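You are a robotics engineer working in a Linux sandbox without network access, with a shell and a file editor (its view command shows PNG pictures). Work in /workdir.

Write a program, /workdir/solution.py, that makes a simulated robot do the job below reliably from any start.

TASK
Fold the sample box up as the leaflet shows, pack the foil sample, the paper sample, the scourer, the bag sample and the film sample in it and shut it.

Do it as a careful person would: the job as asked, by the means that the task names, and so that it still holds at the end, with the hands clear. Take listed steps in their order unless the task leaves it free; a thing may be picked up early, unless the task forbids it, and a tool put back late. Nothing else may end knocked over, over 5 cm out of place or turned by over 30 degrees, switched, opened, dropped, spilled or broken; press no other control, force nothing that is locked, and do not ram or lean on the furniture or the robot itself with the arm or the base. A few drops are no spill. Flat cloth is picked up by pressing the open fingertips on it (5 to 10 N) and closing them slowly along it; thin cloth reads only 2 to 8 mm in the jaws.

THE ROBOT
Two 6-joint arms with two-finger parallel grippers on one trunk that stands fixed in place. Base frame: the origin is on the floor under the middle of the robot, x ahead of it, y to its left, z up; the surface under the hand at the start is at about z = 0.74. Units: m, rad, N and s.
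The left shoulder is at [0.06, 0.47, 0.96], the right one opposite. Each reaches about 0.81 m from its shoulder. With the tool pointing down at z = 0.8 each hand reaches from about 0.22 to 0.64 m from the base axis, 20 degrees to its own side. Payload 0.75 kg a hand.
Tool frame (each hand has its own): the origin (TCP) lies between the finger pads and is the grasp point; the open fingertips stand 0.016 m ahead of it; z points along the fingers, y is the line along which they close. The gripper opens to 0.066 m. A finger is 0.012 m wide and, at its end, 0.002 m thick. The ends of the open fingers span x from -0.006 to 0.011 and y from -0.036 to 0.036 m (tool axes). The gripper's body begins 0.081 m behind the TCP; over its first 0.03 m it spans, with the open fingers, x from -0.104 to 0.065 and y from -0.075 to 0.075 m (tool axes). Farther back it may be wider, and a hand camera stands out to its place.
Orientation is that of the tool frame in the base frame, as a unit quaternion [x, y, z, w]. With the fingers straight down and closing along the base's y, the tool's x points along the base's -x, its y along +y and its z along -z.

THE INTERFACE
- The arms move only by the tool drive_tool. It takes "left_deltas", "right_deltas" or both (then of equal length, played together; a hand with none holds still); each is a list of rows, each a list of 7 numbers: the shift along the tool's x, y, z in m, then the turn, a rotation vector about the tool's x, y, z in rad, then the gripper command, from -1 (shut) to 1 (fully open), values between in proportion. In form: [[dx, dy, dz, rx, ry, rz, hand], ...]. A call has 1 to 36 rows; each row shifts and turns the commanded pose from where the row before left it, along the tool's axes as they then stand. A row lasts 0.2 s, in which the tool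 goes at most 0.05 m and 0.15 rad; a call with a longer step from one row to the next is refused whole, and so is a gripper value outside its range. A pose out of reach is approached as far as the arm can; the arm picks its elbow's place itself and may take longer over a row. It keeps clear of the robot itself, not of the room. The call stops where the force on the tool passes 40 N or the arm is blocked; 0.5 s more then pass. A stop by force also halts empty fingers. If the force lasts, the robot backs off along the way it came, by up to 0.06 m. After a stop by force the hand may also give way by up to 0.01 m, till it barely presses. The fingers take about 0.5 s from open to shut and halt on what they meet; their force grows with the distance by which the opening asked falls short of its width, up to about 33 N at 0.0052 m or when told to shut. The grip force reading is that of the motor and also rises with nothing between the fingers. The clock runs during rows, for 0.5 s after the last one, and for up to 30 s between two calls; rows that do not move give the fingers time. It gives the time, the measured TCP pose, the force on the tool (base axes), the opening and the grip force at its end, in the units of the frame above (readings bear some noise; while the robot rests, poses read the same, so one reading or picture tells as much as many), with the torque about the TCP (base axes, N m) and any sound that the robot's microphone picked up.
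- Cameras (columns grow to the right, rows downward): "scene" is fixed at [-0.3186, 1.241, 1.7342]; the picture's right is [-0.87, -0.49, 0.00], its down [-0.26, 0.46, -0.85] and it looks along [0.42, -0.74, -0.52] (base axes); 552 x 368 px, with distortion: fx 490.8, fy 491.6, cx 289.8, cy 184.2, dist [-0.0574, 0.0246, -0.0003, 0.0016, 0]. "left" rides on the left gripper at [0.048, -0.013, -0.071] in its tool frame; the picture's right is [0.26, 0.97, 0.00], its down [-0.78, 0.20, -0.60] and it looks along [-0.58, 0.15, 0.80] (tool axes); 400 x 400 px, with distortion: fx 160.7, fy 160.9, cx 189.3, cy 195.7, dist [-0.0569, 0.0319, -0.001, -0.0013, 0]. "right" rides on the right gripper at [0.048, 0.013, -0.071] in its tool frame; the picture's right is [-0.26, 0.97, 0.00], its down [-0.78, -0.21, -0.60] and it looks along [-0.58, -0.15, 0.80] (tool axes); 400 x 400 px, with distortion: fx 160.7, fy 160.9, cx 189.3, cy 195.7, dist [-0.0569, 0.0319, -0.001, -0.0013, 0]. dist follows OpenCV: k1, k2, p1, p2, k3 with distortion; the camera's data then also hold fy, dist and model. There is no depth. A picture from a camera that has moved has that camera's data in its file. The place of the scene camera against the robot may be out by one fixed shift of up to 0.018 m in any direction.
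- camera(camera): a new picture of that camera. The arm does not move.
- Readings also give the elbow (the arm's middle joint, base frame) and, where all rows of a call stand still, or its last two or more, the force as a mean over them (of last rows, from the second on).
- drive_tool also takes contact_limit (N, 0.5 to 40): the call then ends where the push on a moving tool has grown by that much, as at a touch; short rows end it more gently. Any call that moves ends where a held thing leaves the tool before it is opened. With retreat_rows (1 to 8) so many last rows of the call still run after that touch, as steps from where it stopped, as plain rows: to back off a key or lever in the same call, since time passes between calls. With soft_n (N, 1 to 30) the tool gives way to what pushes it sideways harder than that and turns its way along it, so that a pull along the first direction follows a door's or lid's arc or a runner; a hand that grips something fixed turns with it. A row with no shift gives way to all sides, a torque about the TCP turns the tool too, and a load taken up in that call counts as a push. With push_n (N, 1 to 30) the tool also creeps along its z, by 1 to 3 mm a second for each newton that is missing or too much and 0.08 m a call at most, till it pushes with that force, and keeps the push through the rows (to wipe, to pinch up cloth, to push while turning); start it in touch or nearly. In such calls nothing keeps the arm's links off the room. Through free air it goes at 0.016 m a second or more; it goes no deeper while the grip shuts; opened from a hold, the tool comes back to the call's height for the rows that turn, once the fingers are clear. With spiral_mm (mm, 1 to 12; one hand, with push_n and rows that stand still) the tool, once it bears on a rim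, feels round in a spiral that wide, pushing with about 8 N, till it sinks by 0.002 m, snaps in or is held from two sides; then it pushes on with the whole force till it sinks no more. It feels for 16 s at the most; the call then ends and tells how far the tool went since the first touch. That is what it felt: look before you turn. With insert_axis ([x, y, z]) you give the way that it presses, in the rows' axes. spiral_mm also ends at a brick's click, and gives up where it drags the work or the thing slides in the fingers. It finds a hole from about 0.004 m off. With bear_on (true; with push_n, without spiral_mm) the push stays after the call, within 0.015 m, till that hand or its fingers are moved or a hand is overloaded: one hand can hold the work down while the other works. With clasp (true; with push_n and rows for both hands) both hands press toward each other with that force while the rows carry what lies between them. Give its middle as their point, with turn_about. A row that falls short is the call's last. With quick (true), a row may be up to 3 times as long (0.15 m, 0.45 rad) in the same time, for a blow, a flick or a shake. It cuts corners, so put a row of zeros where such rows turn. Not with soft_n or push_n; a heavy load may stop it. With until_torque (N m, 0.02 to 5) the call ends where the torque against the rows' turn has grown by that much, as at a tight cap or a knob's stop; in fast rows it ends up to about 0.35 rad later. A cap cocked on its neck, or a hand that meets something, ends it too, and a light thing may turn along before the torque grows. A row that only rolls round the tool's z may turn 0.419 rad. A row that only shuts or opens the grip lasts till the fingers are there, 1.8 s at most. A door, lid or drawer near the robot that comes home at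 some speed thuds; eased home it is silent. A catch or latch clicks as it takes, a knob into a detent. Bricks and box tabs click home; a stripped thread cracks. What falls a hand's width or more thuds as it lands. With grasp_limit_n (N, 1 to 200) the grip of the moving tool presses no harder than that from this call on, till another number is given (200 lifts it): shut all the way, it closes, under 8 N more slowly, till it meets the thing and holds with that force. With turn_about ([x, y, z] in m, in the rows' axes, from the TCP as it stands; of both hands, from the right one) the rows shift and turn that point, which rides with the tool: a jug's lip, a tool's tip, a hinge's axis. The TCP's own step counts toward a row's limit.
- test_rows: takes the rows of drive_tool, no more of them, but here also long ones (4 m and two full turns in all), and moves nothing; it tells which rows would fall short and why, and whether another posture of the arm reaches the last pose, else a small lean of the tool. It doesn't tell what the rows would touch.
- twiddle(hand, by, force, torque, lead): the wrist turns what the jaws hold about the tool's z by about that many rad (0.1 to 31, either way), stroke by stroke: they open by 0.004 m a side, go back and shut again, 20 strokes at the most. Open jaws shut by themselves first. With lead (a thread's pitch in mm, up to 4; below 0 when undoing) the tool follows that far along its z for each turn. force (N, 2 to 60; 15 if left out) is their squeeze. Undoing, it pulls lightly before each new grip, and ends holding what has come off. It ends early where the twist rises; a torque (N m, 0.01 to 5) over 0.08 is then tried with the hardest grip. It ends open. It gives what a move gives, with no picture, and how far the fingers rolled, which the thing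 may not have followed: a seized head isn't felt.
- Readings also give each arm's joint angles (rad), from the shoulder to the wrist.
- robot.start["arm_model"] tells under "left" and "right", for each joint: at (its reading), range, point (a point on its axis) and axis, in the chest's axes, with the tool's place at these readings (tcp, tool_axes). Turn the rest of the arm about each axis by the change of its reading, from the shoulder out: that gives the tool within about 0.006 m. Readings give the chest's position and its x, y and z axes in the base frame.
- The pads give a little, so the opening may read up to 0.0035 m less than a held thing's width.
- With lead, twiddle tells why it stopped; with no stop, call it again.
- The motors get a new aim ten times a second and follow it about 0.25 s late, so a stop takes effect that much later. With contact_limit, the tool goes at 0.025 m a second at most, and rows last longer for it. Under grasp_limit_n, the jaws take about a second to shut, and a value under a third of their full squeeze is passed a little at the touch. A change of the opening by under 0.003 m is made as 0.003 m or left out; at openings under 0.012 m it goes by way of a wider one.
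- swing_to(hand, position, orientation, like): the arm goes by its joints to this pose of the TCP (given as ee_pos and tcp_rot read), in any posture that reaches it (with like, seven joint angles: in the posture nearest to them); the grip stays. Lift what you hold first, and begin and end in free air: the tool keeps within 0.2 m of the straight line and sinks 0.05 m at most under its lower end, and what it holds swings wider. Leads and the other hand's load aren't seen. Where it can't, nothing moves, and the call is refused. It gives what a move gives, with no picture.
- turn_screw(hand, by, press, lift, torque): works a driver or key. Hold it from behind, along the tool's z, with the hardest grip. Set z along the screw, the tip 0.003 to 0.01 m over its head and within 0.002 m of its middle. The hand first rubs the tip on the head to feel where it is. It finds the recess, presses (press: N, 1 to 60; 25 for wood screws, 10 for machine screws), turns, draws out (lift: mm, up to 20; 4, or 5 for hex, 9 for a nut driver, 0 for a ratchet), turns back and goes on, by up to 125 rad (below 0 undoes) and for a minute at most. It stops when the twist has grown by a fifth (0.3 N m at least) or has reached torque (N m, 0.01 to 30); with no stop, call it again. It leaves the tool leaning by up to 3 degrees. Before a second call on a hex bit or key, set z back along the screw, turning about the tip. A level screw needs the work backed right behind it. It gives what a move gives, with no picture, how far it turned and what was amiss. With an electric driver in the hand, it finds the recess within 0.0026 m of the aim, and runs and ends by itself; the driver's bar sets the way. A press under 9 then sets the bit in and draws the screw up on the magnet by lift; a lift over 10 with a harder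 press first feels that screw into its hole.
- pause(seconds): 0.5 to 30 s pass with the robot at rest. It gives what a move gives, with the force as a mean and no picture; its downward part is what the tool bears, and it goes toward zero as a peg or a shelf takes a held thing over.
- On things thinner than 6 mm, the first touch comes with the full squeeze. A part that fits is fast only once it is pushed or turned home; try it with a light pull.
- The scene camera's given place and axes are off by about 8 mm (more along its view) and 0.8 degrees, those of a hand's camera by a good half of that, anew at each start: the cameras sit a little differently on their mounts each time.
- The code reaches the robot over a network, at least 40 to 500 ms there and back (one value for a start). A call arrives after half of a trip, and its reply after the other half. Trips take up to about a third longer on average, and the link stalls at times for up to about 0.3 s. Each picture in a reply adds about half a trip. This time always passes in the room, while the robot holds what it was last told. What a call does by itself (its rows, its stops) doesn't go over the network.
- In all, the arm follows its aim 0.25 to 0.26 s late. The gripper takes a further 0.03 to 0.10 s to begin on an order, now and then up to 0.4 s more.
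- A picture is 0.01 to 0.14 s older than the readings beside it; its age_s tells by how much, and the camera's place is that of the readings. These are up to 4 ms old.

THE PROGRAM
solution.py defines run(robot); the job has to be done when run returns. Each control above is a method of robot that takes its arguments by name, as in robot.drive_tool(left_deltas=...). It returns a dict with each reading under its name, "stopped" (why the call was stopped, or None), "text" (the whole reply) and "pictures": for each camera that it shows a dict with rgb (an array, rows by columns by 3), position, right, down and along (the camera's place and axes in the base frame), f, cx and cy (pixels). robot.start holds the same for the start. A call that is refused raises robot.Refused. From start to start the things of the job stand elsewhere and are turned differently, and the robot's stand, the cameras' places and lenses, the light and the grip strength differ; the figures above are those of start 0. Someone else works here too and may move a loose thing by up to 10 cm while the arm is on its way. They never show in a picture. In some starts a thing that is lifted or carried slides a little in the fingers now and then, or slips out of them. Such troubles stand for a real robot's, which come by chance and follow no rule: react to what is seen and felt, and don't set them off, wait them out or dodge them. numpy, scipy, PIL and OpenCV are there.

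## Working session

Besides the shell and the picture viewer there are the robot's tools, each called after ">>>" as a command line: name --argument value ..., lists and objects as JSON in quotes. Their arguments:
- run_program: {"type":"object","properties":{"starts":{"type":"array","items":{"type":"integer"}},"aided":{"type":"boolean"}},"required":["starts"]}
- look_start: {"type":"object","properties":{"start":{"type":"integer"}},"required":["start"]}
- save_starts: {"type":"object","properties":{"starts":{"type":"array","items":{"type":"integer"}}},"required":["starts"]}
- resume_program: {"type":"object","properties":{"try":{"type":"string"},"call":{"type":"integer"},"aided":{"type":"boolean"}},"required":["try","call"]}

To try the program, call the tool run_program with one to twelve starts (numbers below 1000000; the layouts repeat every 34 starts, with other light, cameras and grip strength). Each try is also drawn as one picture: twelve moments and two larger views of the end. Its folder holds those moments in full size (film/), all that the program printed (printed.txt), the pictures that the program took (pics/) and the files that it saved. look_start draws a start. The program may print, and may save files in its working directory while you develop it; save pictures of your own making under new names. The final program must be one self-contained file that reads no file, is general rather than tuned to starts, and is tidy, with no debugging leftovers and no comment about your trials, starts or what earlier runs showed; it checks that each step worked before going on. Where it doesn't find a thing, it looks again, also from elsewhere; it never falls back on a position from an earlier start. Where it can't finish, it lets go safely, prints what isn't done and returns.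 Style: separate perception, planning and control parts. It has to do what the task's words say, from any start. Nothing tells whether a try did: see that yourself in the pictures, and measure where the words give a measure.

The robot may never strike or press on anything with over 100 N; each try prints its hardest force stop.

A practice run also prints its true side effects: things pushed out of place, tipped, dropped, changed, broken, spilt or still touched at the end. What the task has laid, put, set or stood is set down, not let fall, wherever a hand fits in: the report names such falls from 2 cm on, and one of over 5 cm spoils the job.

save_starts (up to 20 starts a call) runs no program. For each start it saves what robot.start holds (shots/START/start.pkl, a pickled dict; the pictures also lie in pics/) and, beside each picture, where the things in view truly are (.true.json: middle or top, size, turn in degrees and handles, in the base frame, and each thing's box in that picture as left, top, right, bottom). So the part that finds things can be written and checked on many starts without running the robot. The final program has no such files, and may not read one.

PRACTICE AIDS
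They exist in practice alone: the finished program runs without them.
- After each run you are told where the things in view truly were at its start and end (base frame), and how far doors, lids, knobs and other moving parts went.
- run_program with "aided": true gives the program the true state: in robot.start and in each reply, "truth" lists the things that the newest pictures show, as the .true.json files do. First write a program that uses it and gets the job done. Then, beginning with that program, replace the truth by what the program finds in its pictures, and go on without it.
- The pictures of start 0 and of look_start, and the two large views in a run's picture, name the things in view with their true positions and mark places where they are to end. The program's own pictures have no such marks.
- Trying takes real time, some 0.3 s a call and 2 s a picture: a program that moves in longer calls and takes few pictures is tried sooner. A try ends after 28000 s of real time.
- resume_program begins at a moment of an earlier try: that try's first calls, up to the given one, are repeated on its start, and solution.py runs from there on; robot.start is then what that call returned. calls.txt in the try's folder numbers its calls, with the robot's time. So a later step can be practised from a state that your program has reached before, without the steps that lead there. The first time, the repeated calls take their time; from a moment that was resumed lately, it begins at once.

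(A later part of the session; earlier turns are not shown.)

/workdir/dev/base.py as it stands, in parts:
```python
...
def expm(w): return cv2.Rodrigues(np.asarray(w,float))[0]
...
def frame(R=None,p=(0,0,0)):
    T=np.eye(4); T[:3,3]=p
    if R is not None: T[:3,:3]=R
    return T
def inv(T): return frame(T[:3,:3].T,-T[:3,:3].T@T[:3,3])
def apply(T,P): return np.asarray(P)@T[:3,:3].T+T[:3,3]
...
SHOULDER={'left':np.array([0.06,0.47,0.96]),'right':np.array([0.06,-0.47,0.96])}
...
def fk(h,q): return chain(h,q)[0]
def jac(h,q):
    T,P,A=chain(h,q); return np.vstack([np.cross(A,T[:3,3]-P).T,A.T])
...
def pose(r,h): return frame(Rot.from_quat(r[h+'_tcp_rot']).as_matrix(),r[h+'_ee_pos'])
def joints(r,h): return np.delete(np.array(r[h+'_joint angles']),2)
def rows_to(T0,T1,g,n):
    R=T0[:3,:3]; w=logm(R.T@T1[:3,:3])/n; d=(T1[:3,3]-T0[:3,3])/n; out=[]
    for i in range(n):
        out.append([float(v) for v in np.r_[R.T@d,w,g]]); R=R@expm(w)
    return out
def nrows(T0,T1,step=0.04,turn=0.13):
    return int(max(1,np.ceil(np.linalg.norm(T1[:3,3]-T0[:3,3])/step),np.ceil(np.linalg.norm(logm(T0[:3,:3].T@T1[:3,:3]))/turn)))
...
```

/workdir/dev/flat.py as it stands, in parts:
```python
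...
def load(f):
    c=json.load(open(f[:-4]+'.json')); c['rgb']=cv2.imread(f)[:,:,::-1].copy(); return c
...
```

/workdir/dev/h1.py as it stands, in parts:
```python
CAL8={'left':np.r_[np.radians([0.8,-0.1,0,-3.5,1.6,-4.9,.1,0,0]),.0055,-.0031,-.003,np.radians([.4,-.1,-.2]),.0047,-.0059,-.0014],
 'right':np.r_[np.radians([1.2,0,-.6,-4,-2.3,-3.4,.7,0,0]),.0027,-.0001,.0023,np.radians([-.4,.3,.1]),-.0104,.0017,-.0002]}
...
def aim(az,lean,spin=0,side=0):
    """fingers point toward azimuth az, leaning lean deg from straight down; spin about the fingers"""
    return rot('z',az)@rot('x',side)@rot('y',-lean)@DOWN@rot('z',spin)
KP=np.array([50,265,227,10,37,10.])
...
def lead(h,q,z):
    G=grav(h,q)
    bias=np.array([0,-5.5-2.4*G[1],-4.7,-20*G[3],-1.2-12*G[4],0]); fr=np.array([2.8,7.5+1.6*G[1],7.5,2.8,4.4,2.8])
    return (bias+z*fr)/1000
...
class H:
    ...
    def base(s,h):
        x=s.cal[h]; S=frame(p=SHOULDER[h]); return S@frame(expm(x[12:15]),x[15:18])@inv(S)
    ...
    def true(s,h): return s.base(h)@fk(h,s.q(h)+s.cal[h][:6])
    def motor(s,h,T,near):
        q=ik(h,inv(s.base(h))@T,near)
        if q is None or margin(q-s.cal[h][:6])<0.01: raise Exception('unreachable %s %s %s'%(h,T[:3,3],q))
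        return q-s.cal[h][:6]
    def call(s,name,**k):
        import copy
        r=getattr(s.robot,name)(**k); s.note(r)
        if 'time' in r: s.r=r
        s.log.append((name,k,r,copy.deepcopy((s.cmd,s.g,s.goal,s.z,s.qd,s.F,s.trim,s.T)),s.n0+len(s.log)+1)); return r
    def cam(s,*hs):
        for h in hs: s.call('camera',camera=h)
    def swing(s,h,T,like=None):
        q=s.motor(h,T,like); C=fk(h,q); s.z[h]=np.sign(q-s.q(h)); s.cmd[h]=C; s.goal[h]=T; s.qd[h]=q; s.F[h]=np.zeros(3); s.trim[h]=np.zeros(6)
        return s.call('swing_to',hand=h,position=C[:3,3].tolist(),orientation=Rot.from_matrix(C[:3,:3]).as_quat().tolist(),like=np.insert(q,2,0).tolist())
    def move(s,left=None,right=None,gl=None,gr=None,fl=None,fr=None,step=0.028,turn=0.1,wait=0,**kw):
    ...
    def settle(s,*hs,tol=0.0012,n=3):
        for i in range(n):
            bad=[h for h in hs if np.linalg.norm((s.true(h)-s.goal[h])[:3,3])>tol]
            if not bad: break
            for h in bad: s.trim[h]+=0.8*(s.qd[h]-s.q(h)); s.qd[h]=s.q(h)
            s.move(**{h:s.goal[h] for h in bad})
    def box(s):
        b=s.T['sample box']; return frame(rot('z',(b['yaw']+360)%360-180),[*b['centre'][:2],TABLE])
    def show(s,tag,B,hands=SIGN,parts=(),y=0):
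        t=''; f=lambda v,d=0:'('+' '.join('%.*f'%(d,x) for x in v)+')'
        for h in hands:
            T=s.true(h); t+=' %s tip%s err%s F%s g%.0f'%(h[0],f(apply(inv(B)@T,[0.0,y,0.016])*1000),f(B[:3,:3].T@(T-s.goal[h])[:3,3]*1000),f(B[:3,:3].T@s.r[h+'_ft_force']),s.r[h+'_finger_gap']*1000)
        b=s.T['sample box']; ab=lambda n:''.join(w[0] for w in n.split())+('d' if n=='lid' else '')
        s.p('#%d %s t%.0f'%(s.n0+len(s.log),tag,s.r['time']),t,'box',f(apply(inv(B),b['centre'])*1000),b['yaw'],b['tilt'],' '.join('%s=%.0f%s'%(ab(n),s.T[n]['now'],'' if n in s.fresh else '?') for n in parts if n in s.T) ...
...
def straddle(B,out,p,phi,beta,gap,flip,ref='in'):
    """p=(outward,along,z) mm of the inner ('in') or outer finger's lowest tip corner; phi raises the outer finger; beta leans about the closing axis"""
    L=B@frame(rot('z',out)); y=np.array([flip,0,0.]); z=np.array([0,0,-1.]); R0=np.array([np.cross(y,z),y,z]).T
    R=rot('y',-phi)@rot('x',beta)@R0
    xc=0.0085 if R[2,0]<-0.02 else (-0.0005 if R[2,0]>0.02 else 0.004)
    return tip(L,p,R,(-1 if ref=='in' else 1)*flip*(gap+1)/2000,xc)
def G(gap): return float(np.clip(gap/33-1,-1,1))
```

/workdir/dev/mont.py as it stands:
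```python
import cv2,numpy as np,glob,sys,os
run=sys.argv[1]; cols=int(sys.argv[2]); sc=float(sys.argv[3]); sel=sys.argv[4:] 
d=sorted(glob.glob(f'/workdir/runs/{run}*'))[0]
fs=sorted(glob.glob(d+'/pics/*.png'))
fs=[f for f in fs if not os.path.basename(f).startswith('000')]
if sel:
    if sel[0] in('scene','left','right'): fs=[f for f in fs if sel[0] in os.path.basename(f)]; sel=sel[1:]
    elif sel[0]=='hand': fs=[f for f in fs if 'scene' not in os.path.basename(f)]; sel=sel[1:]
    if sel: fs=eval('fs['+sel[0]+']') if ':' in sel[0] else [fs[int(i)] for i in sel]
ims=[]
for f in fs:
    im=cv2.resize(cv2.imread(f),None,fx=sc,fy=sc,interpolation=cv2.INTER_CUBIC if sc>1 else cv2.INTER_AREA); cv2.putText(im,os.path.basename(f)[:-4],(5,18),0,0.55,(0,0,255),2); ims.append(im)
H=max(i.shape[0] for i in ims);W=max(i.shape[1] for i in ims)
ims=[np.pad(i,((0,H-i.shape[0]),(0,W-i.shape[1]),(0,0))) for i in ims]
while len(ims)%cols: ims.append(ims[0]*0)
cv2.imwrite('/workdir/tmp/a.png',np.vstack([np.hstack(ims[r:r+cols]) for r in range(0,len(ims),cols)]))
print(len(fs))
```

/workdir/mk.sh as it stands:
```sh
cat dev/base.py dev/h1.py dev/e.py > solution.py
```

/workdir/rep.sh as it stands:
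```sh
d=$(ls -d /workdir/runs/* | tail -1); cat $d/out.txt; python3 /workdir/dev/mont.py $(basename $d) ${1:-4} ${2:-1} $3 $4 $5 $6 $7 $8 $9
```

>>> run_program --starts '[8]' --aided true

```text
start 8: the program ran to its end; ended at 61 s after 44 calls; force stops 1, the hardest at 40 N; side effects: none; picture: runs/014_start8/film.png
truly, at the start (base frame, m): sample box middle [0.435, 0.021, 0.741], turned -179.0 degrees; foil sample middle [0.352, 0.297, 0.751], turned -5.0 degrees; sample box inside top [0.435, 0.019, 0.743], turned -179.0 degrees; paper sample middle [0.37, 0.386, 0.751], turned -163.0 degrees; scourer middle [0.618, -0.522, 0.751], turned 153.0 degrees; bag sample middle [0.338, -0.469, 0.753], turned 20.0 degrees; film sample middle [0.549, -0.414, 0.753], turned 32.0 degrees; sample box lid flap middle [0.439, -0.315, 0.741], turned to 0.0 degrees (shut 90.0, open 0.0); sample box lid middle [0.437, -0.208, 0.741], turned to 0.0 degrees (shut 90.0, open 0.0); sample box left lid wing middle [0.563, -0.21, 0.741], turned to 0.0 degrees (shut 90.0, open 0.0); sample box right lid wing middle [0.311, -0.213, 0.741], turned to 0.0 degrees (shut 90.0, open 0.0); sample box right side middle [0.298, 0.019, 0.741], turned to 0.0 degrees (shut 90.0, open 0.0); sample box right front ear middle [0.297, 0.134, 0.741], turned to -0.0 degrees (shut 90.0, open 0.0); sample box back wall middle [0.436, -0.096, 0.741], turned to -0.0 degrees (shut 90.0, open 0.0); sample box front wall middle [0.433, 0.137, 0.741], turned to -0.0 degrees (shut 90.0, open 0.0); sample box right back ear middle [0.3, -0.096, 0.741], turned to 0.0 degrees (shut 90.0, open 0.0)
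truly, at the end (base frame, m): sample box middle [0.478, 0.044, 0.742], turned 179.0 degrees; foil sample middle [0.352, 0.297, 0.751], turned -5.0 degrees; sample box inside top [0.478, 0.042, 0.743], turned 179.0 degrees; paper sample middle [0.37, 0.386, 0.751], turned -163.0 degrees; scourer middle [0.618, -0.522, 0.751], turned 153.0 degrees; bag sample middle [0.338, -0.469, 0.753], turned 20.0 degrees; film sample middle [0.549, -0.414, 0.753], turned 32.0 degrees; sample box right side middle [0.342, 0.047, 0.742], turned to 0.0 degrees (shut 90.0, open 0.0); sample box right front ear middle [0.345, 0.162, 0.742], turned to 0.1 degrees (shut 90.0, open 0.0); sample box right back ear middle [0.339, -0.068, 0.742], turned to 0.1 degrees (shut 90.0, open 0.0); sample box front wall middle [0.481, 0.161, 0.742], turned to 0.0 degrees (shut 90.0, open 0.0); sample box back wall middle [0.475, -0.073, 0.742], turned to -0.0 degrees (shut 90.0, open 0.0); sample box wall top middle [0.482, 0.191, 0.742], turned to 0.0 degrees (shut 90.0, open 0.0); sample box inner wall middle [0.483, 0.222, 0.742], turned to 0.0 degrees (shut 90.0, open 0.0); sample box right lid wing middle [0.347, -0.185, 0.744], turned to 6.3 degrees (shut 90.0, open 0.0); sample box lid middle [0.473, -0.184, 0.741], turned to -0.0 degrees (shut 90.0, open 0.0)
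truly, parts that move: sample box lid flap turns from 90 (shut) to 0 (open) degrees: 0 at the start, 0 to 1.2 on the way, 0.1 at the end; sample box lid turns from 90 (shut) to 0 (open) degrees: 0 at the start, 0 to 0 on the way, -0 at the end; sample box left lid wing turns from 90 (shut) to 0 (open) degrees: 0 at the start, 0 to 0.7 on the way, 0.1 at the end; sample box right lid wing turns from 90 (shut) to 0 (open) degrees: 0 at the start, 0 to 6.3 on the way, 6.3 at the end; sample box right side turns from 90 (shut) to 0 (open) degrees: 0 at the start, 0 to 0 on the way, 0 at the end; sample box right front ear turns from 90 (shut) to 0 (open) degrees: -0 at the start, -0 to 0.1 on the way, 0.1 at the end; sample box back wall turns from 90 (shut) to 0 (open) degrees: -0 at the start, -0 to -0 on the way, -0 at the end; sample box front wall turns from 90 (shut) to 0 (open) degrees: -0 at the start, -0 to 0.1 on the way, 0 at the end
```

```bash
cd /workdir && sh rep.sh 4 0.9 hand
```

```text
#8 down t10  r tip(-123 -246 2) err(-1 -5 0) F(-1 0 20) g65 box (1 -0 2) -179.0 0 rlw=0
#9 shut 14.7 t12  r tip(-121 -243 2) err(-3 -2 0) F(-15 -9 16) g55 box (4 2 2) -179.0 0 rlw=1
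#11 turn 0.1 t15  r tip(-107 -243 15) err(3 -1 -1) F(-16 -4 18) g48 box (9 6 2) -178.0 0 rlw=6
#14 off t18  r tip(-120 -240 78) err(1 1 -1) F(13 8 -4) g66 box (13 5 2) -178.0 0 rlw=6
#17 down t23  r tip(-0 -334 1) err(-4 -4 -0) F(1 -0 27) g65 box (0 0 2) -178.0 0 lf=0
#18 shut 19.5 t24  r tip(2 -333 2) err(-2 -8 0) F(-19 -11 24) g49 box (0 2 2) -178.0 0 lf=1
#20 turn 0.1 t27  r tip(3 -315 12) err(-0 -1 -1) F(-11 -16 23) g39 box (14 16 2) -180.0 0 lf=0
#23 off t30  r tip(4 -329 77) err(0 -0 -2) F(17 9 -4) g66 box (11 24 2) -180.0 0 lf=0
#29 down t38  r tip(121 -252 2) err(-0 -6 1) F(-12 -1 26) g65 box (0 0 2) -180.0 0 llw=0
#30 shut 8.4 t40  r tip(121 -256 2) err(3 -10 1) F(28 13 8) g53 box (-2 -2 2) 180.0 0 llw=1
#32 turn 0.1 t43  r tip(109 -253 16) err(-1 -9 1) F(16 0 7) g49 box (-10 2 2) 180.0 0 llw=0
#35 off t47  r tip(121 -244 78) err(1 0 -1) F(-19 -6 2) g66 box (-11 6 2) 179.0 0 llw=0
#38 down t52  r tip(-136 3 7) err(-2 -4 2) F(-6 -4 24) g65 box (0 0 2) 179.0 0 rs=0
#39 shut 2.4 t54  r tip(-143 4 6) err(-13 -2 1) F(-15 -12 28) g51 box (0 0 2) 179.0 0 rs=0
STOP stopped in row 7 (right hand): the force on the tool passed its limit at 40 N (the readings are from after the stop); the commanded pose is now the measured one []
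#41 turn 0.1 t56  r tip(-121 -2 15) err(0 0 0) F(12 13 2) g50 box (19 -5 1) 179.0 0 rs=-0
#44 off t61  r tip(-131 11 97) err(1 4 14) F(15 19 -5) g66 box (31 -11 2) 179.0 0 rs=0
8
```

View /workdir/tmp/a.png

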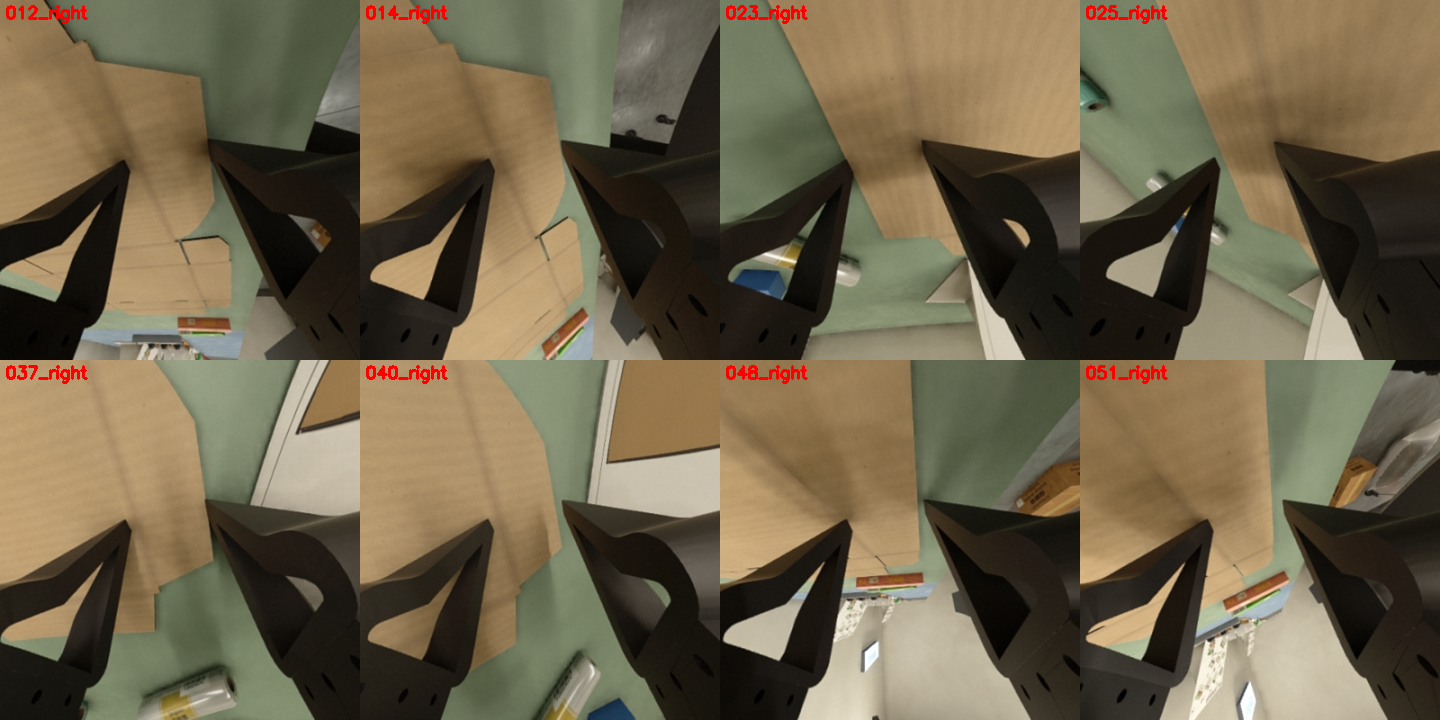

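```bash
cd /workdir && cat > dev/e.py <<'E'
def exp(s):
    s.cam('scene')
    s.swing('left',frame(aim(0,10,0),[0.40,0.30,1.0]))
    def lift(h,out,hinge,w,along,beta,flip,part,turn,press=10,lim=8,phi0=-2.5,clear=3,steps=((10,20,30),),**kw):
        B=s.box()
        gk='gl' if h=='left' else 'gr'; fk_='fl' if h=='left' else 'fr'
        a=hinge+w+clear-67
        P=lambda z,phi,gap: straddle(B,out,[a,along,z],phi,beta,gap,flip)
        s.g[h]=1
        s.swing(h,P(70,phi0,66))
        s.move(**{h:P(12,phi0,66)},step=0.02); s.settle(h)
        s.move(**{h:P(3,phi0,66)},step=0.005)
        s.move(**{h:P(3,phi0,66),fk_:[0,0,-press]}); s.show('down',B,[h],[part])
        s.move(**{h:P(3,phi0,63),gk:-1},wait=5,grasp_limit_n=lim); s.show('shut %.1f'%s.r[h+'_grasp_force'],B,[h],[part]); s.cam(h)
        for st in steps:
            s.move(**{h:[P(3,p,62) for p in st]},turn=turn); s.show('turn %.1f'%s.r[h+'_grasp_force'],B,[h],[part])
        s.cam(h)
        s.move(**{h:P(3,steps[-1][-1],66),gk:1},wait=1); s.move(**{h:P(70,15,66),fk_:[0,0,0]}); s.show('off',B,[h],[part])
    lift('right',180,104.4,47.6,245,0,1,'right lid wing',0.14,lim=8,press=12,steps=((5,),(10,),(15,),(20,),(30,)))
    lift('right',-90,312,49,0,0,-1,'lid flap',0.14,lim=8,press=12)
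    lift('right',0,104.4,47.6,-245,20,1,'left lid wing',0.14,lim=12,press=12)
    lift('right',180,109,55.4,0,-30,1,'right side',0.14,lim=8,press=12,phi0=-1.5)
E
sh mk.sh
```

```text
(no output)
```

>>> run_program --starts '[8]' --aided true

```text
start 8: the program ran to its end; ended at 73 s after 53 calls; force stops 0; side effects: none; picture: runs/015_start8/film.png
truly, at the start (base frame, m): sample box middle [0.435, 0.021, 0.741], turned -179.0 degrees; foil sample middle [0.352, 0.297, 0.751], turned -5.0 degrees; sample box inside top [0.435, 0.019, 0.743], turned -179.0 degrees; paper sample middle [0.37, 0.386, 0.751], turned -163.0 degrees; scourer middle [0.618, -0.522, 0.751], turned 153.0 degrees; bag sample middle [0.338, -0.469, 0.753], turned 20.0 degrees; film sample middle [0.549, -0.414, 0.753], turned 32.0 degrees; sample box lid flap middle [0.439, -0.315, 0.741], turned to 0.0 degrees (shut 90.0, open 0.0); sample box lid middle [0.437, -0.208, 0.741], turned to 0.0 degrees (shut 90.0, open 0.0); sample box left lid wing middle [0.563, -0.21, 0.741], turned to 0.0 degrees (shut 90.0, open 0.0); sample box right lid wing middle [0.311, -0.213, 0.741], turned to 0.0 degrees (shut 90.0, open 0.0); sample box right side middle [0.298, 0.019, 0.741], turned to 0.0 degrees (shut 90.0, open 0.0); sample box right front ear middle [0.297, 0.134, 0.741], turned to -0.0 degrees (shut 90.0, open 0.0); sample box back wall middle [0.436, -0.096, 0.741], turned to -0.0 degrees (shut 90.0, open 0.0); sample box front wall middle [0.433, 0.137, 0.741], turned to -0.0 degrees (shut 90.0, open 0.0); sample box right back ear middle [0.3, -0.096, 0.741], turned to 0.0 degrees (shut 90.0, open 0.0)
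truly, at the end (base frame, m): sample box middle [0.437, 0.017, 0.742], turned 178.0 degrees; foil sample middle [0.352, 0.297, 0.751], turned -5.0 degrees; sample box inside top [0.437, 0.016, 0.743], turned 178.0 degrees; paper sample middle [0.37, 0.386, 0.751], turned -163.0 degrees; scourer middle [0.618, -0.522, 0.751], turned 153.0 degrees; bag sample middle [0.338, -0.469, 0.753], turned 20.0 degrees; film sample middle [0.549, -0.414, 0.753], turned 32.0 degrees; sample box right side middle [0.3, 0.021, 0.742], turned to 0.1 degrees (shut 90.0, open 0.0); sample box right front ear middle [0.304, 0.136, 0.742], turned to 0.1 degrees (shut 90.0, open 0.0); sample box right back ear middle [0.297, -0.094, 0.742], turned to 0.1 degrees (shut 90.0, open 0.0); sample box front wall middle [0.44, 0.134, 0.742], turned to 0.1 degrees (shut 90.0, open 0.0); sample box back wall middle [0.434, -0.099, 0.741], turned to -0.0 degrees (shut 90.0, open 0.0); sample box wall top middle [0.441, 0.165, 0.742], turned to 0.0 degrees (shut 90.0, open 0.0); sample box inner wall middle [0.442, 0.195, 0.742], turned to 0.0 degrees (shut 90.0, open 0.0); sample box right lid wing middle [0.305, -0.211, 0.748], turned to 16.4 degrees (shut 90.0, open 0.0); sample box lid middle [0.431, -0.211, 0.741], turned to 0.0 degrees (shut 90.0, open 0.0)
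truly, parts that move: sample box lid flap turns from 90 (shut) to 0 (open) degrees: 0 at the start, 0 to 40.7 on the way, 15.7 at the end; sample box lid turns from 90 (shut) to 0 (open) degrees: 0 at the start, 0 to 0 on the way, 0 at the end; sample box left lid wing turns from 90 (shut) to 0 (open) degrees: 0 at the start, 0 to 1.9 on the way, 0.1 at the end; sample box right lid wing turns from 90 (shut) to 0 (open) degrees: 0 at the start, 0 to 40.7 on the way, 16.4 at the end; sample box right side turns from 90 (shut) to 0 (open) degrees: 0 at the start, 0 to 0.1 on the way, 0.1 at the end; sample box right front ear turns from 90 (shut) to 0 (open) degrees: -0 at the start, -0 to 0.1 on the way, 0.1 at the end; sample box back wall turns from 90 (shut) to 0 (open) degrees: -0 at the start, -0.1 to -0 on the way, -0 at the end; sample box front wall turns from 90 (shut) to 0 (open) degrees: -0 at the start, -0 to 0.1 on the way, 0.1 at the end
```

```bash
cd /workdir && sh rep.sh 4 0.9 hand
```

```text
#7 down t9  r tip(-121 -241 1) err(0 -0 -0) F(0 1 21) g66 box (0 0 1) -179.0 0 rlw=0
#8 shut 8.4 t12  r tip(-122 -241 1) err(-2 0 -0) F(-14 -7 18) g62 box (-1 -1 2) -179.0 0 rlw=0
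#10 turn 7.4 t13  r tip(-122 -241 5) err(-2 -0 -1) F(-15 -5 19) g62 box (-1 0 2) -179.0 0 rlw=10
#11 turn 5.8 t14  r tip(-119 -241 8) err(-1 -0 -1) F(-17 -7 18) g62 box (0 0 2) -179.0 0 rlw=16
#12 turn 4.6 t16  r tip(-118 -242 10) err(-0 -0 -1) F(-17 -5 18) g61 box (0 0 2) -179.0 0 rlw=22
#13 turn 6.4 t17  r tip(-116 -242 13) err(1 -0 -1) F(-17 -4 20) g60 box (0 0 2) -179.0 0 rlw=28
#14 turn 5.1 t19  r tip(-112 -242 17) err(3 -1 -1) F(-18 -3 22) g58 box (0 0 2) -179.0 0 rlw=41
#17 off t22  r tip(-119 -242 77) err(2 -1 -2) F(13 8 -4) g66 box (1 -0 2) -178.0 0 rlw=16
#24 down t31  r tip(-0 -330 1) err(-4 1 -0) F(0 0 22) g66 box (0 0 2) -178.0 0 lf=0
#25 shut 7.0 t34  r tip(0 -328 1) err(-4 1 -0) F(-11 -2 19) g63 box (1 -0 2) -178.0 0 lf=0
#27 turn 6.9 t36  r tip(-1 -322 17) err(-4 2 -2) F(-13 -14 21) g59 box (3 1 2) -179.0 0 lf=40
#30 off t39  r tip(3 -329 78) err(-1 0 -1) F(17 9 -4) g66 box (4 2 2) -179.0 0 lf=16
#34 down t45  r tip(121 -245 2) err(-0 -0 0) F(-2 4 21) g65 box (0 -0 2) -179.0 0 llw=0
#35 shut 5.8 t47  r tip(122 -254 2) err(2 -9 1) F(18 7 4) g51 box (-0 -5 2) -180.0 0 llw=2
#37 turn 19.8 t51  r tip(103 -248 6) err(-11 -3 -13) F(9 2 -4) g0 box (-2 -4 2) 180.0 0 llw=0
#40 off t54  r tip(120 -244 73) err(-1 1 -6) F(-14 -4 -1) g66 box (-7 -1 2) 178.0 0 llw=0
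#47 down t65  r tip(-133 5 5) err(1 -2 -1) F(-2 -2 16) g66 box (-0 1 1) 177.0 0 rs=0
#48 shut 5.4 t67  r tip(-133 5 6) err(-0 -2 -0) F(-3 -2 17) g63 box (-1 1 1) 178.0 0 rs=0
#50 turn 0.1 t69  r tip(-121 -2 17) err(4 -8 -5) F(-10 -4 18) g45 box (-1 -4 1) 178.0 0 rs=0
#53 off t73  r tip(-132 8 83) err(-1 1 0) F(13 16 -6) g66 box (4 -5 2) 178.0 0 rs=0
8
```

View /workdir/tmp/a.png

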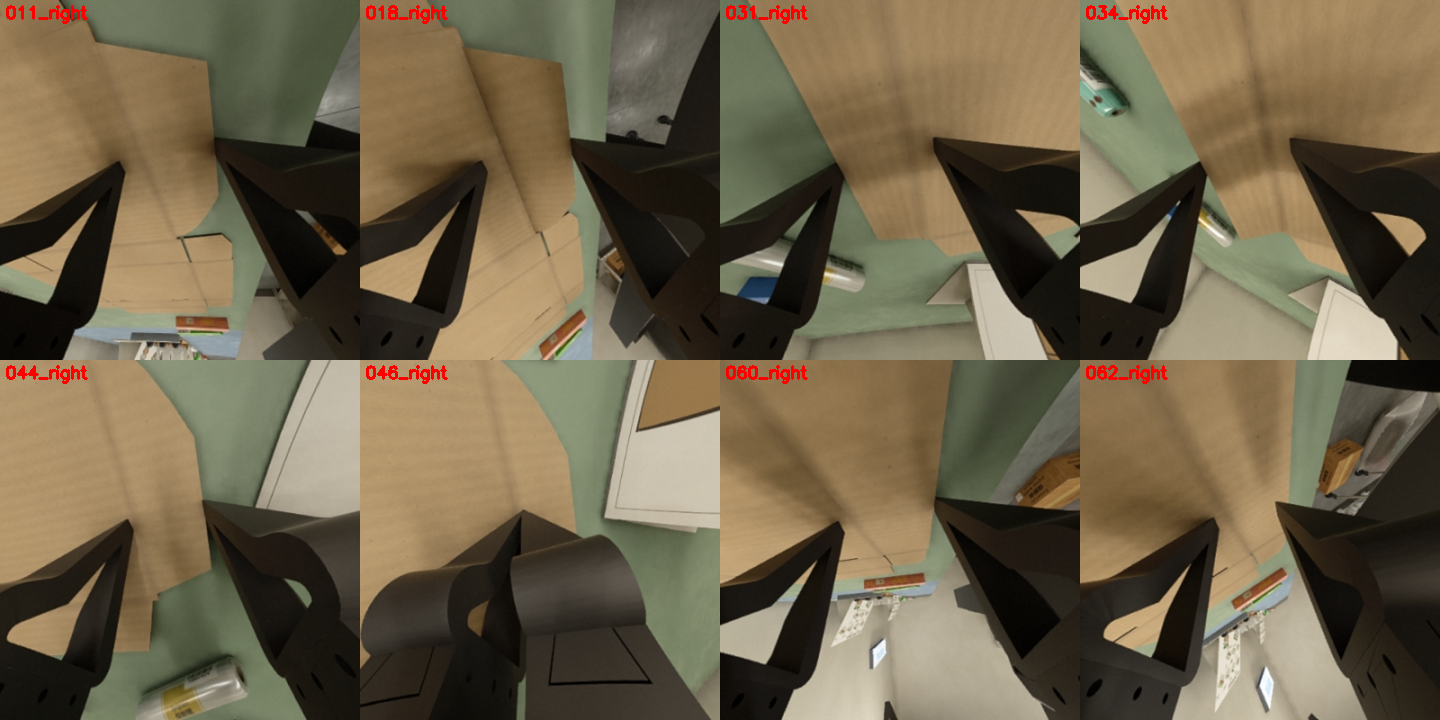

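```bash
cd /workdir && cat > tmp/t.py <<'E'
exec(open('/workdir/dev/base.py').read()); exec(open('/workdir/dev/h1.py').read())
import sys
for run in sys.argv[1:]:
  L=pickle.load(open(f'runs/{run}/log.pkl','rb')); h='right'; x=CAL8[h]; S=frame(p=SHOULDER[h]); Bs=S@frame(expm(x[12:15]),x[15:18])@inv(S)
  for name,k,r,st,n in L:
    if 'time' not in r: continue
    T=Bs@fk(h,joints(r,h)+x[:6]); g=r[h+'_finger_gap']/2
    z=[(apply(T,[a,b*g,.016])[2]-.74)*1000 for b in (1,-1) for a in (-.0005,.0085)]
    if min(z)<5: print(n,np.round(z,1),'gap %.1f gf %.1f'%(g*2000,r[h+'_grasp_force']),np.round(r[h+'_ft_force']),np.round(r[h+'_ft_torque'],2))
E
python3 tmp/t.py 015_start8
```

```text
6 [-0.1 -0.1  3.   3. ] gap 65.9 gf 0.0 [ 2.  3. 11.] [-0.34  0.58 -0.03]
7 [-0.1 -0.1  3.1  3.1] gap 65.6 gf 0.1 [ 0.  1. 21.] [-0.14  0.59  0.11]
8 [0.1 0.1 2.8 2.8] gap 62.1 gf 8.4 [-14.  -7.  18.] [ 0.24 -0.94 -0.03]
10 [7.4 7.4 2.5 2.5] gap 61.8 gf 7.4 [-15.  -5.  19.] [ 0.07 -1.04 -0.11]
11 [12.7 12.8  3.   3.1] gap 61.6 gf 5.8 [-16.  -7.  18.] [ 0.12 -1.14 -0.14]
12 [17.3 17.4  2.8  2.9] gap 61.0 gf 4.6 [-17.  -6.  18.] [ 0.1  -1.07 -0.1 ]
13 [22.4 22.5  3.3  3.4] gap 60.2 gf 6.4 [-17.  -4.  20.] [ 0.04 -1.   -0.12]
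14 [30.7 30.8  3.4  3.5] gap 58.3 gf 5.1 [-18.  -4.  22.] [ 0.04 -0.97  0.  ]
16 [33.9 34.1  3.8  4. ] gap 64.5 gf 0.1 [ 9. 11.  7.] [-0.08  0.2   0.05]
23 [2.7 2.8 0.  0.1] gap 65.9 gf 0.1 [-4. -2. 11.] [-0.33  0.4  -0.02]
24 [ 2.4  2.4 -0.1 -0.1] gap 65.9 gf 0.0 [ 0.  0. 22.] [ 0.78  0.35 -0.06]
25 [2.6 2.7 0.1 0.1] gap 62.9 gf 7.0 [-11.  -2.  19.] [ 0.6  -0.22 -0.08]
27 [ 3.   3.2 30.4 30.6] gap 58.9 gf 6.9 [-12. -14.  21.] [ 0.7  -0.02  0.36]
29 [ 3.1  3.2 33.1 33.3] gap 64.0 gf 0.1 [14.  5.  6.] [-0.3   0.27  0.03]
33 [0.9 4.  4.1 7.1] gap 65.3 gf 0.0 [-18.  -6.   8.] [-0.14  0.33  0.11]
34 [0.4 3.1 2.5 5.3] gap 65.3 gf 0.0 [-2.  4. 21.] [ 0.08  0.96 -0.04]
35 [1.7 4.3 2.6 5.2] gap 51.0 gf 5.8 [18.  7.  4.] [0.01 0.4  0.09]
39 [35.9 38.4  3.8  6.3] gap 65.3 gf 0.0 [-11.  -4.  10.] [-0.07 -0.34 -0.3 ]
46 [6.3 1.8 7.5 3. ] gap 65.9 gf 0.2 [-10. -12.   8.] [-0.24  0.26  0.22]
47 [ 4.3 -0.1  6.9  2.4] gap 65.9 gf 0.0 [-2. -2. 16.] [ 0.06  0.04 -0.09]
48 [5.2 0.9 7.7 3.3] gap 63.2 gf 5.4 [-3. -2. 17.] [-0.03 -0.27 -0.1 ]
50 [26.4 22.5  7.8  4. ] gap 44.8 gf 0.1 [-10.  -4.  18.] [ 0.12 -0.82 -0.01]
52 [34.8 31.1  7.3  3.6] gap 64.5 gf 0.1 [ 8. 14.  8.] [-0.01  0.11  0.17]
```

```bash
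cd /workdir && cat > dev/e.py <<'E'
def exp(s):
    s.cam('scene')
    s.swing('left',frame(aim(0,10,0),[0.40,0.30,1.0]))
    def zz(h):
        T=s.true(h); g=s.r[h+'_finger_gap']/2
        return ' '.join('%.1f'%min((apply(T,[a,b*g,.016])[2]-.74)*1000 for a in (-.0005,.0085)) for b in (1,-1))+' g%.1f/%.0f'%(g*2000,s.r[h+'_grasp_force'])
    def lift(h,out,hinge,w,along,beta,flip,part,press=12,lim=6,phi0=-2.5,clear=3,first=False):
        B=s.box()
        gk='gl' if h=='left' else 'gr'; fk_='fl' if h=='left' else 'fr'
        a=hinge+w+clear-67
        P=lambda z,phi,gap: straddle(B,out,[a,along,z],phi,beta,gap,flip)
        s.g[h]=1
        if first: s.swing(h,P(70,phi0,66))
        s.move(**{h:P(12,phi0,66)},step=0.02); s.settle(h)
        if first: s.cam(h)
        s.move(**{h:P(3,phi0,66)},step=0.005)
        s.move(**{h:P(3,phi0,66),fk_:[0,0,-press]}); t='%s b%d lim%d phi%.1f: '%(part,beta,lim,phi0)+zz(h)
        s.move(**{h:P(3,phi0,63),gk:-1},wait=5,grasp_limit_n=lim); t+=' | '+zz(h)
        for p in (1,5):
            s.move(**{h:P(3,p,63)}); t+=' | '+zz(h)+' a%.1f'%s.T[part]['now']
        if s.r[h+'_finger_gap']>0.05: s.move(**{h:P(3,phi0,63)})
        s.move(**{h:P(3,phi0,66),gk:1},wait=1); s.move(**{h:P(20,0,66),fk_:[0,0,0]}); s.p(t,'end %.1f'%s.T[part]['now'],np.round(apply(inv(B),s.box()[:3,3])[:2]*1000))
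    for i,(b,lim,ph) in enumerate(((-30,6,-2.5),(-30,6,-1.5),(-30,8,-3.5),(-15,6,-2.5),(-15,8,-1.5),(-40,6,-2.5),(-5,6,-2.5))):
        lift('right',180,109,55.4,40,b,1,'right side',lim=lim,phi0=ph,first=i==0)
    s.move(right=s.goal['right']@frame(p=[0,0,-0.08]))
    for i,(b,lim,ph) in enumerate(((20,6,-2.5),(20,6,-1.5),(35,6,-2.5),(5,6,-2.5))):
        lift('right',0,104.4,47.6,-245,b,1,'left lid wing',lim=lim,phi0=ph,first=i==0)
E
sh mk.sh
```

```text
(no output)
```

>>> run_program --starts '[8]' --aided true

```text
start 8: the program crashed; ended at 114 s after 80 calls; force stops 0; side effects: none; picture: runs/016_start8/film.png
truly, at the start (base frame, m): sample box middle [0.435, 0.021, 0.741], turned -179.0 degrees; foil sample middle [0.352, 0.297, 0.751], turned -5.0 degrees; sample box inside top [0.435, 0.019, 0.743], turned -179.0 degrees; paper sample middle [0.37, 0.386, 0.751], turned -163.0 degrees; scourer middle [0.618, -0.522, 0.751], turned 153.0 degrees; bag sample middle [0.338, -0.469, 0.753], turned 20.0 degrees; film sample middle [0.549, -0.414, 0.753], turned 32.0 degrees; sample box lid flap middle [0.439, -0.315, 0.741], turned to 0.0 degrees (shut 90.0, open 0.0); sample box lid middle [0.437, -0.208, 0.741], turned to 0.0 degrees (shut 90.0, open 0.0); sample box left lid wing middle [0.563, -0.21, 0.741], turned to 0.0 degrees (shut 90.0, open 0.0); sample box right lid wing middle [0.311, -0.213, 0.741], turned to 0.0 degrees (shut 90.0, open 0.0); sample box right side middle [0.298, 0.019, 0.741], turned to 0.0 degrees (shut 90.0, open 0.0); sample box right front ear middle [0.297, 0.134, 0.741], turned to -0.0 degrees (shut 90.0, open 0.0); sample box back wall middle [0.436, -0.096, 0.741], turned to -0.0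 degrees (shut 90.0, open 0.0); sample box front wall middle [0.433, 0.137, 0.741], turned to -0.0 degrees (shut 90.0, open 0.0); sample box right back ear middle [0.3, -0.096, 0.741], turned to 0.0 degrees (shut 90.0, open 0.0)
truly, at the end (base frame, m): sample box middle [0.469, 0.009, 0.742], turned -176.0 degrees; foil sample middle [0.352, 0.297, 0.751], turned -5.0 degrees; sample box inside top [0.469, 0.008, 0.743], turned -176.0 degrees; paper sample middle [0.37, 0.386, 0.751], turned -163.0 degrees; scourer middle [0.618, -0.522, 0.751], turned 153.0 degrees; bag sample middle [0.338, -0.469, 0.753], turned 20.0 degrees; film sample middle [0.549, -0.414, 0.753], turned 32.0 degrees; sample box left lid wing middle [0.611, -0.213, 0.742], turned to 0.0 degrees (shut 90.0, open 0.0); sample box lid middle [0.485, -0.218, 0.741], turned to 0.0 degrees (shut 90.0, open 0.0); sample box left back ear middle [0.613, -0.096, 0.742], turned to 0.0 degrees (shut 90.0, open 0.0); sample box lid flap middle [0.492, -0.325, 0.742], turned to 0.0 degrees (shut 90.0, open 0.0); sample box back wall middle [0.477, -0.107, 0.741], turned to 0.0 degrees (shut 90.0, open 0.0); sample box right lid wing middle [0.359, -0.23, 0.742], turned to 0.0 degrees (shut 90.0, open 0.0); sample box left side middle [0.605, 0.019, 0.742], turned to 0.0 degrees (shut 90.0, open 0.0); leaflet middle [0.796, -0.07, 0.873], turned -107.0 degrees; sample box inner wall middle [0.457, 0.187, 0.742], turned to 0.0 degrees (shut 90.0, open 0.0)
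truly, parts that move: sample box lid flap turns from 90 (shut) to 0 (open) degrees: 0 at the start, 0 to 0 on the way, 0 at the end; sample box lid turns from 90 (shut) to 0 (open) degrees: 0 at the start, 0 to 0 on the way, 0 at the end; sample box left lid wing turns from 90 (shut) to 0 (open) degrees: 0 at the start, 0 to 0 on the way, 0 at the end; sample box right lid wing turns from 90 (shut) to 0 (open) degrees: 0 at the start, 0 to 0 on the way, 0 at the end; sample box right side turns from 90 (shut) to 0 (open) degrees: 0 at the start, 0 to 7.2 on the way, 0 at the end; sample box right front ear turns from 90 (shut) to 0 (open) degrees: -0 at the start, -0 to 0.1 on the way, 0.1 at the end; sample box back wall turns from 90 (shut) to 0 (open) degrees: -0 at the start, -0 to -0 on the way, 0 at the end; sample box front wall turns from 90 (shut) to 0 (open) degrees: -0 at the start, -0 to -0 on the way, -0 at the end
Traceback (most recent call last):
  File "solution.py", line 156, in run
    try: exp(s)
         ~~~^^^
  File "solution.py", line 193, in exp
    lift('right',0,104.4,47.6,-245,b,1,'left lid wing',lim=lim,phi0=ph,first=i==0)
    ~~~~^^^^^^^^^^^^^^^^^^^^^^^^^^^^^^^^^^^^^^^^^^^^^^^^^^^^^^^^^^^^^^^^^^^^^^^^^^
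  File "solution.py", line 182, in lift
    s.move(**{h:P(3,phi0,66)},step=0.005)
    ~~~~~~^^^^^^^^^^^^^^^^^^^^^^^^^^^^^^^
  File "solution.py", line 123, in move
    q=s.motor(h,T,s.qd[h]); s.z[h]=np.clip(s.z[h]+(q-s.qd[h])/0.0015,-1,1)
  File "solution.py", line 98, in motor
    if q is None or margin(q-s.cal[h][:6])<0.01: raise Exception('unreachable %s %s %s'%(h,T[:3,3],q))
                                                 ^^^^^^^^^^^^^^^^^^^^^^^^^^^^^^^^^^^^^^^^^^^^^^^^^^^^^
Exception: unreachable right [ 0.608 -0.232  0.757] [0.286 1.217 0.553 0.365 1.344 1.717]
```

```bash
cd /workdir && cat $(ls -d runs/* | tail -1)/out.txt
```

```text
right side b-30 lim6 phi-2.5: 0.2 3.6 g65.9/0 | 0.1 2.7 g53.7/7 | 2.3 2.8 g52.7/4 a2.1 | 4.8 2.3 g52.1/8 a5.0 end -0.0 [ 5. -1.]
right side b-30 lim6 phi-1.5: 0.5 3.2 g65.6/0 | 0.5 3.0 g61.3/5 | 2.3 3.0 g61.3/5 a1.7 | 5.4 2.7 g61.3/4 a5.2 end 0.1 [ 2. -1.]
right side b-30 lim8 phi-3.5: 0.7 5.3 g65.6/0 | -0.1 2.7 g47.0/6 | 1.8 2.8 g44.6/7 a0.7 | 4.2 2.6 g32.4/0 a-0.0 end -0.0 [17. -2.]
right side b-15 lim6 phi-2.5: 0.2 3.7 g65.6/0 | 0.3 3.0 g55.9/6 | 2.4 2.7 g55.6/5 a2.4 | 5.8 2.5 g55.6/4 a6.2 end 0.0 [ 4. -4.]
right side b-15 lim8 phi-1.5: -0.3 2.3 g65.9/0 | 0.3 2.8 g63.7/6 | 2.0 2.3 g63.5/6 a2.4 | 6.3 2.5 g63.5/5 a6.7 end 0.0 [ 3. -2.]
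right side b-40 lim6 phi-2.5: 0.7 3.8 g65.9/0 | 0.1 3.0 g58.3/4 | 1.6 3.1 g55.4/8 a0.8 | 4.6 2.7 g55.1/7 a4.5 end -0.0 [ 1. -2.]
right side b-5 lim6 phi-2.5: 0.5 3.7 g65.9/0 | 0.1 2.7 g58.9/4 | 3.6 2.9 g58.6/5 a3.6 | 6.8 2.7 g58.6/6 a7.2 end 0.0 [ 2. -1.]
```

```bash
cd /workdir && python3 - <<'E'
s=open('dev/h1.py').read()
s+='''
def path(s,h,items,F=None,wait=0,**kw):
    """items: (pose,gap mm) one per row"""
    if F is not None: s.F[h]=np.array(F,float)
    rows=[]
    for k,(T,gap) in enumerate(items):
        q=s.motor(h,T,s.qd[h]); s.z[h]=np.clip(s.z[h]+(q-s.qd[h])/0.0015,-1,1)
        C=fk(h,q+lead(h,q,s.z[h])+s.trim[h]+jac(h,q)[:3].T@s.F[h]/KP); s.qd[h]=q; s.goal[h]=T; s.g[h]=G(gap)
        rows+=rows_to(s.cmd[h],C,s.g[h],nrows(s.cmd[h],C,0.048,0.145)); s.cmd[h]=C
    rows+=[[0]*6+[s.g[h]]]*wait
    for i in range(0,len(rows),36):
        r=s.call('drive_tool',**{h+'_deltas':rows[i:i+36]},**kw)
        if r['stopped'] or 'out of reach' in r['text']:
            s.p('STOP',r['stopped'],[l for l in r['text'].split('\\n') if 'reach' in l]); s.cmd[h]=pose(r,h); s.qd[h]=s.q(h); s.goal[h]=s.true(h); break
    return r
H.path=path
def crimp(s,h,out,hinge,w,along,beta,flip,part,last=(22,),top=48):
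    B=s.box(); a=67-3-w; press=[0,0,-12]
    def P(a,z,phi,gap): return straddle(B,out,[hinge-a,along,z],phi,beta,gap,flip)
    def rep(t): 
        b=s.T['sample box']; s.p('#%d'%(s.n0+len(s.log)),part,t,'g%.1f/%.0f'%(s.r[h+'_finger_gap']*1000,s.r[h+'_grasp_force']),'ang',s.T[part]['now'] if part in s.T else None,np.round(apply(inv(B),b['centre'])*1000),b['yaw'],b['tilt'])
    s.g[h]=1; s.swing(h,P(a,90,-1.5,66)); s.move(**{h:P(a,12,-1.5,66)},step=0.02); s.settle(h); s.cam(h)
    s.move(**{h:P(a,3,-1.5,66)},step=0.005); s.path(h,[(P(a,3,-1.5,66),66)],press)
    s.path(h,[(P(a,3,-1.5,63),50)],wait=4,grasp_limit_n=7); rep('shut')
    D=lambda phi:-a*np.cos(np.radians(phi))*-1+np.sqrt(w*w-(a*np.sin(np.radians(phi)))**2)
    s.path(h,[(P(a,3,p,D(p)),D(p)-8) for p in np.linspace(3,45,8)]); rep('S1')
    s.path(h,[(P(a,3,45,66),66)]*2+[(P(a,3,p,66),66) for p in np.linspace(38,2,6)]); rep('back')
    g0=a+w*0.92; hh=w*0.39; E=lambda p:np.sqrt(D(p+np.degrees(np.arctan2(hh,g0)))**2-hh*hh)
    s.path(h,[(P(a,3,2,g0),g0-8)],wait=3); rep('shut')
    s.path(h,[(P(a,3,p,E(p)),E(p)-8) for p in np.linspace(6,45,8)]); rep('S2')
    s.path(h,[(P(a,3,45,g),g) for g in (58,66)]+[(P(a,3,p,66),66) for p in np.linspace(38,2,6)]); rep('back')
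    for a2 in last:
        a2+=55-w
        s.path(h,[(P(a,3,2,66),66),(P(a,12,2,66),66)],[0,0,0]); B=s.box()
        s.path(h,[(P(a2,12,2,66),66),(P(a2,3,2,66),66)]); s.path(h,[(P(a2,3,2,66),66)],press); a=a2
        gs=np.linspace(62,14,12); ps=np.linspace(6,top,12)
        s.path(h,[(P(a,3,p,g),g) for p,g in zip(ps[:6],gs[:6])],grasp_limit_n=12); rep('S3a')
        s.path(h,[(P(a,3,p,g),g) for p,g in zip(ps[6:],gs[6:])]); rep('S3b'); s.cam(h)
        s.path(h,[(P(a,3,p,g),g) for p,g in zip(np.linspace(top,2,8),np.linspace(22,66,8))]); rep('back')
    s.path(h,[(P(a,3,2,66),66),(P(a,30,2,66),66),(P(a,60,2,66),66),(P(a,90,2,66),66)],[0,0,0]); rep('off')
'''
open('dev/h1.py','w').write(s)
E
cat > dev/e.py <<'E'
def exp(s):
    s.cam('scene')
    s.swing('left',frame(aim(0,10,0),[0.40,0.30,1.0]))
    crimp(s,'right',180,104.4,47.6,245,0,1,'right lid wing',last=(20,35))
    crimp(s,'right',-90,312,49,0,0,-1,'lid flap',last=(20,35))
    crimp(s,'right',180,109,55.4,60,-25,1,'right side',last=(20,),top=42)
    s.cam('scene')
E
sh mk.sh
```

```text
(no output)
```

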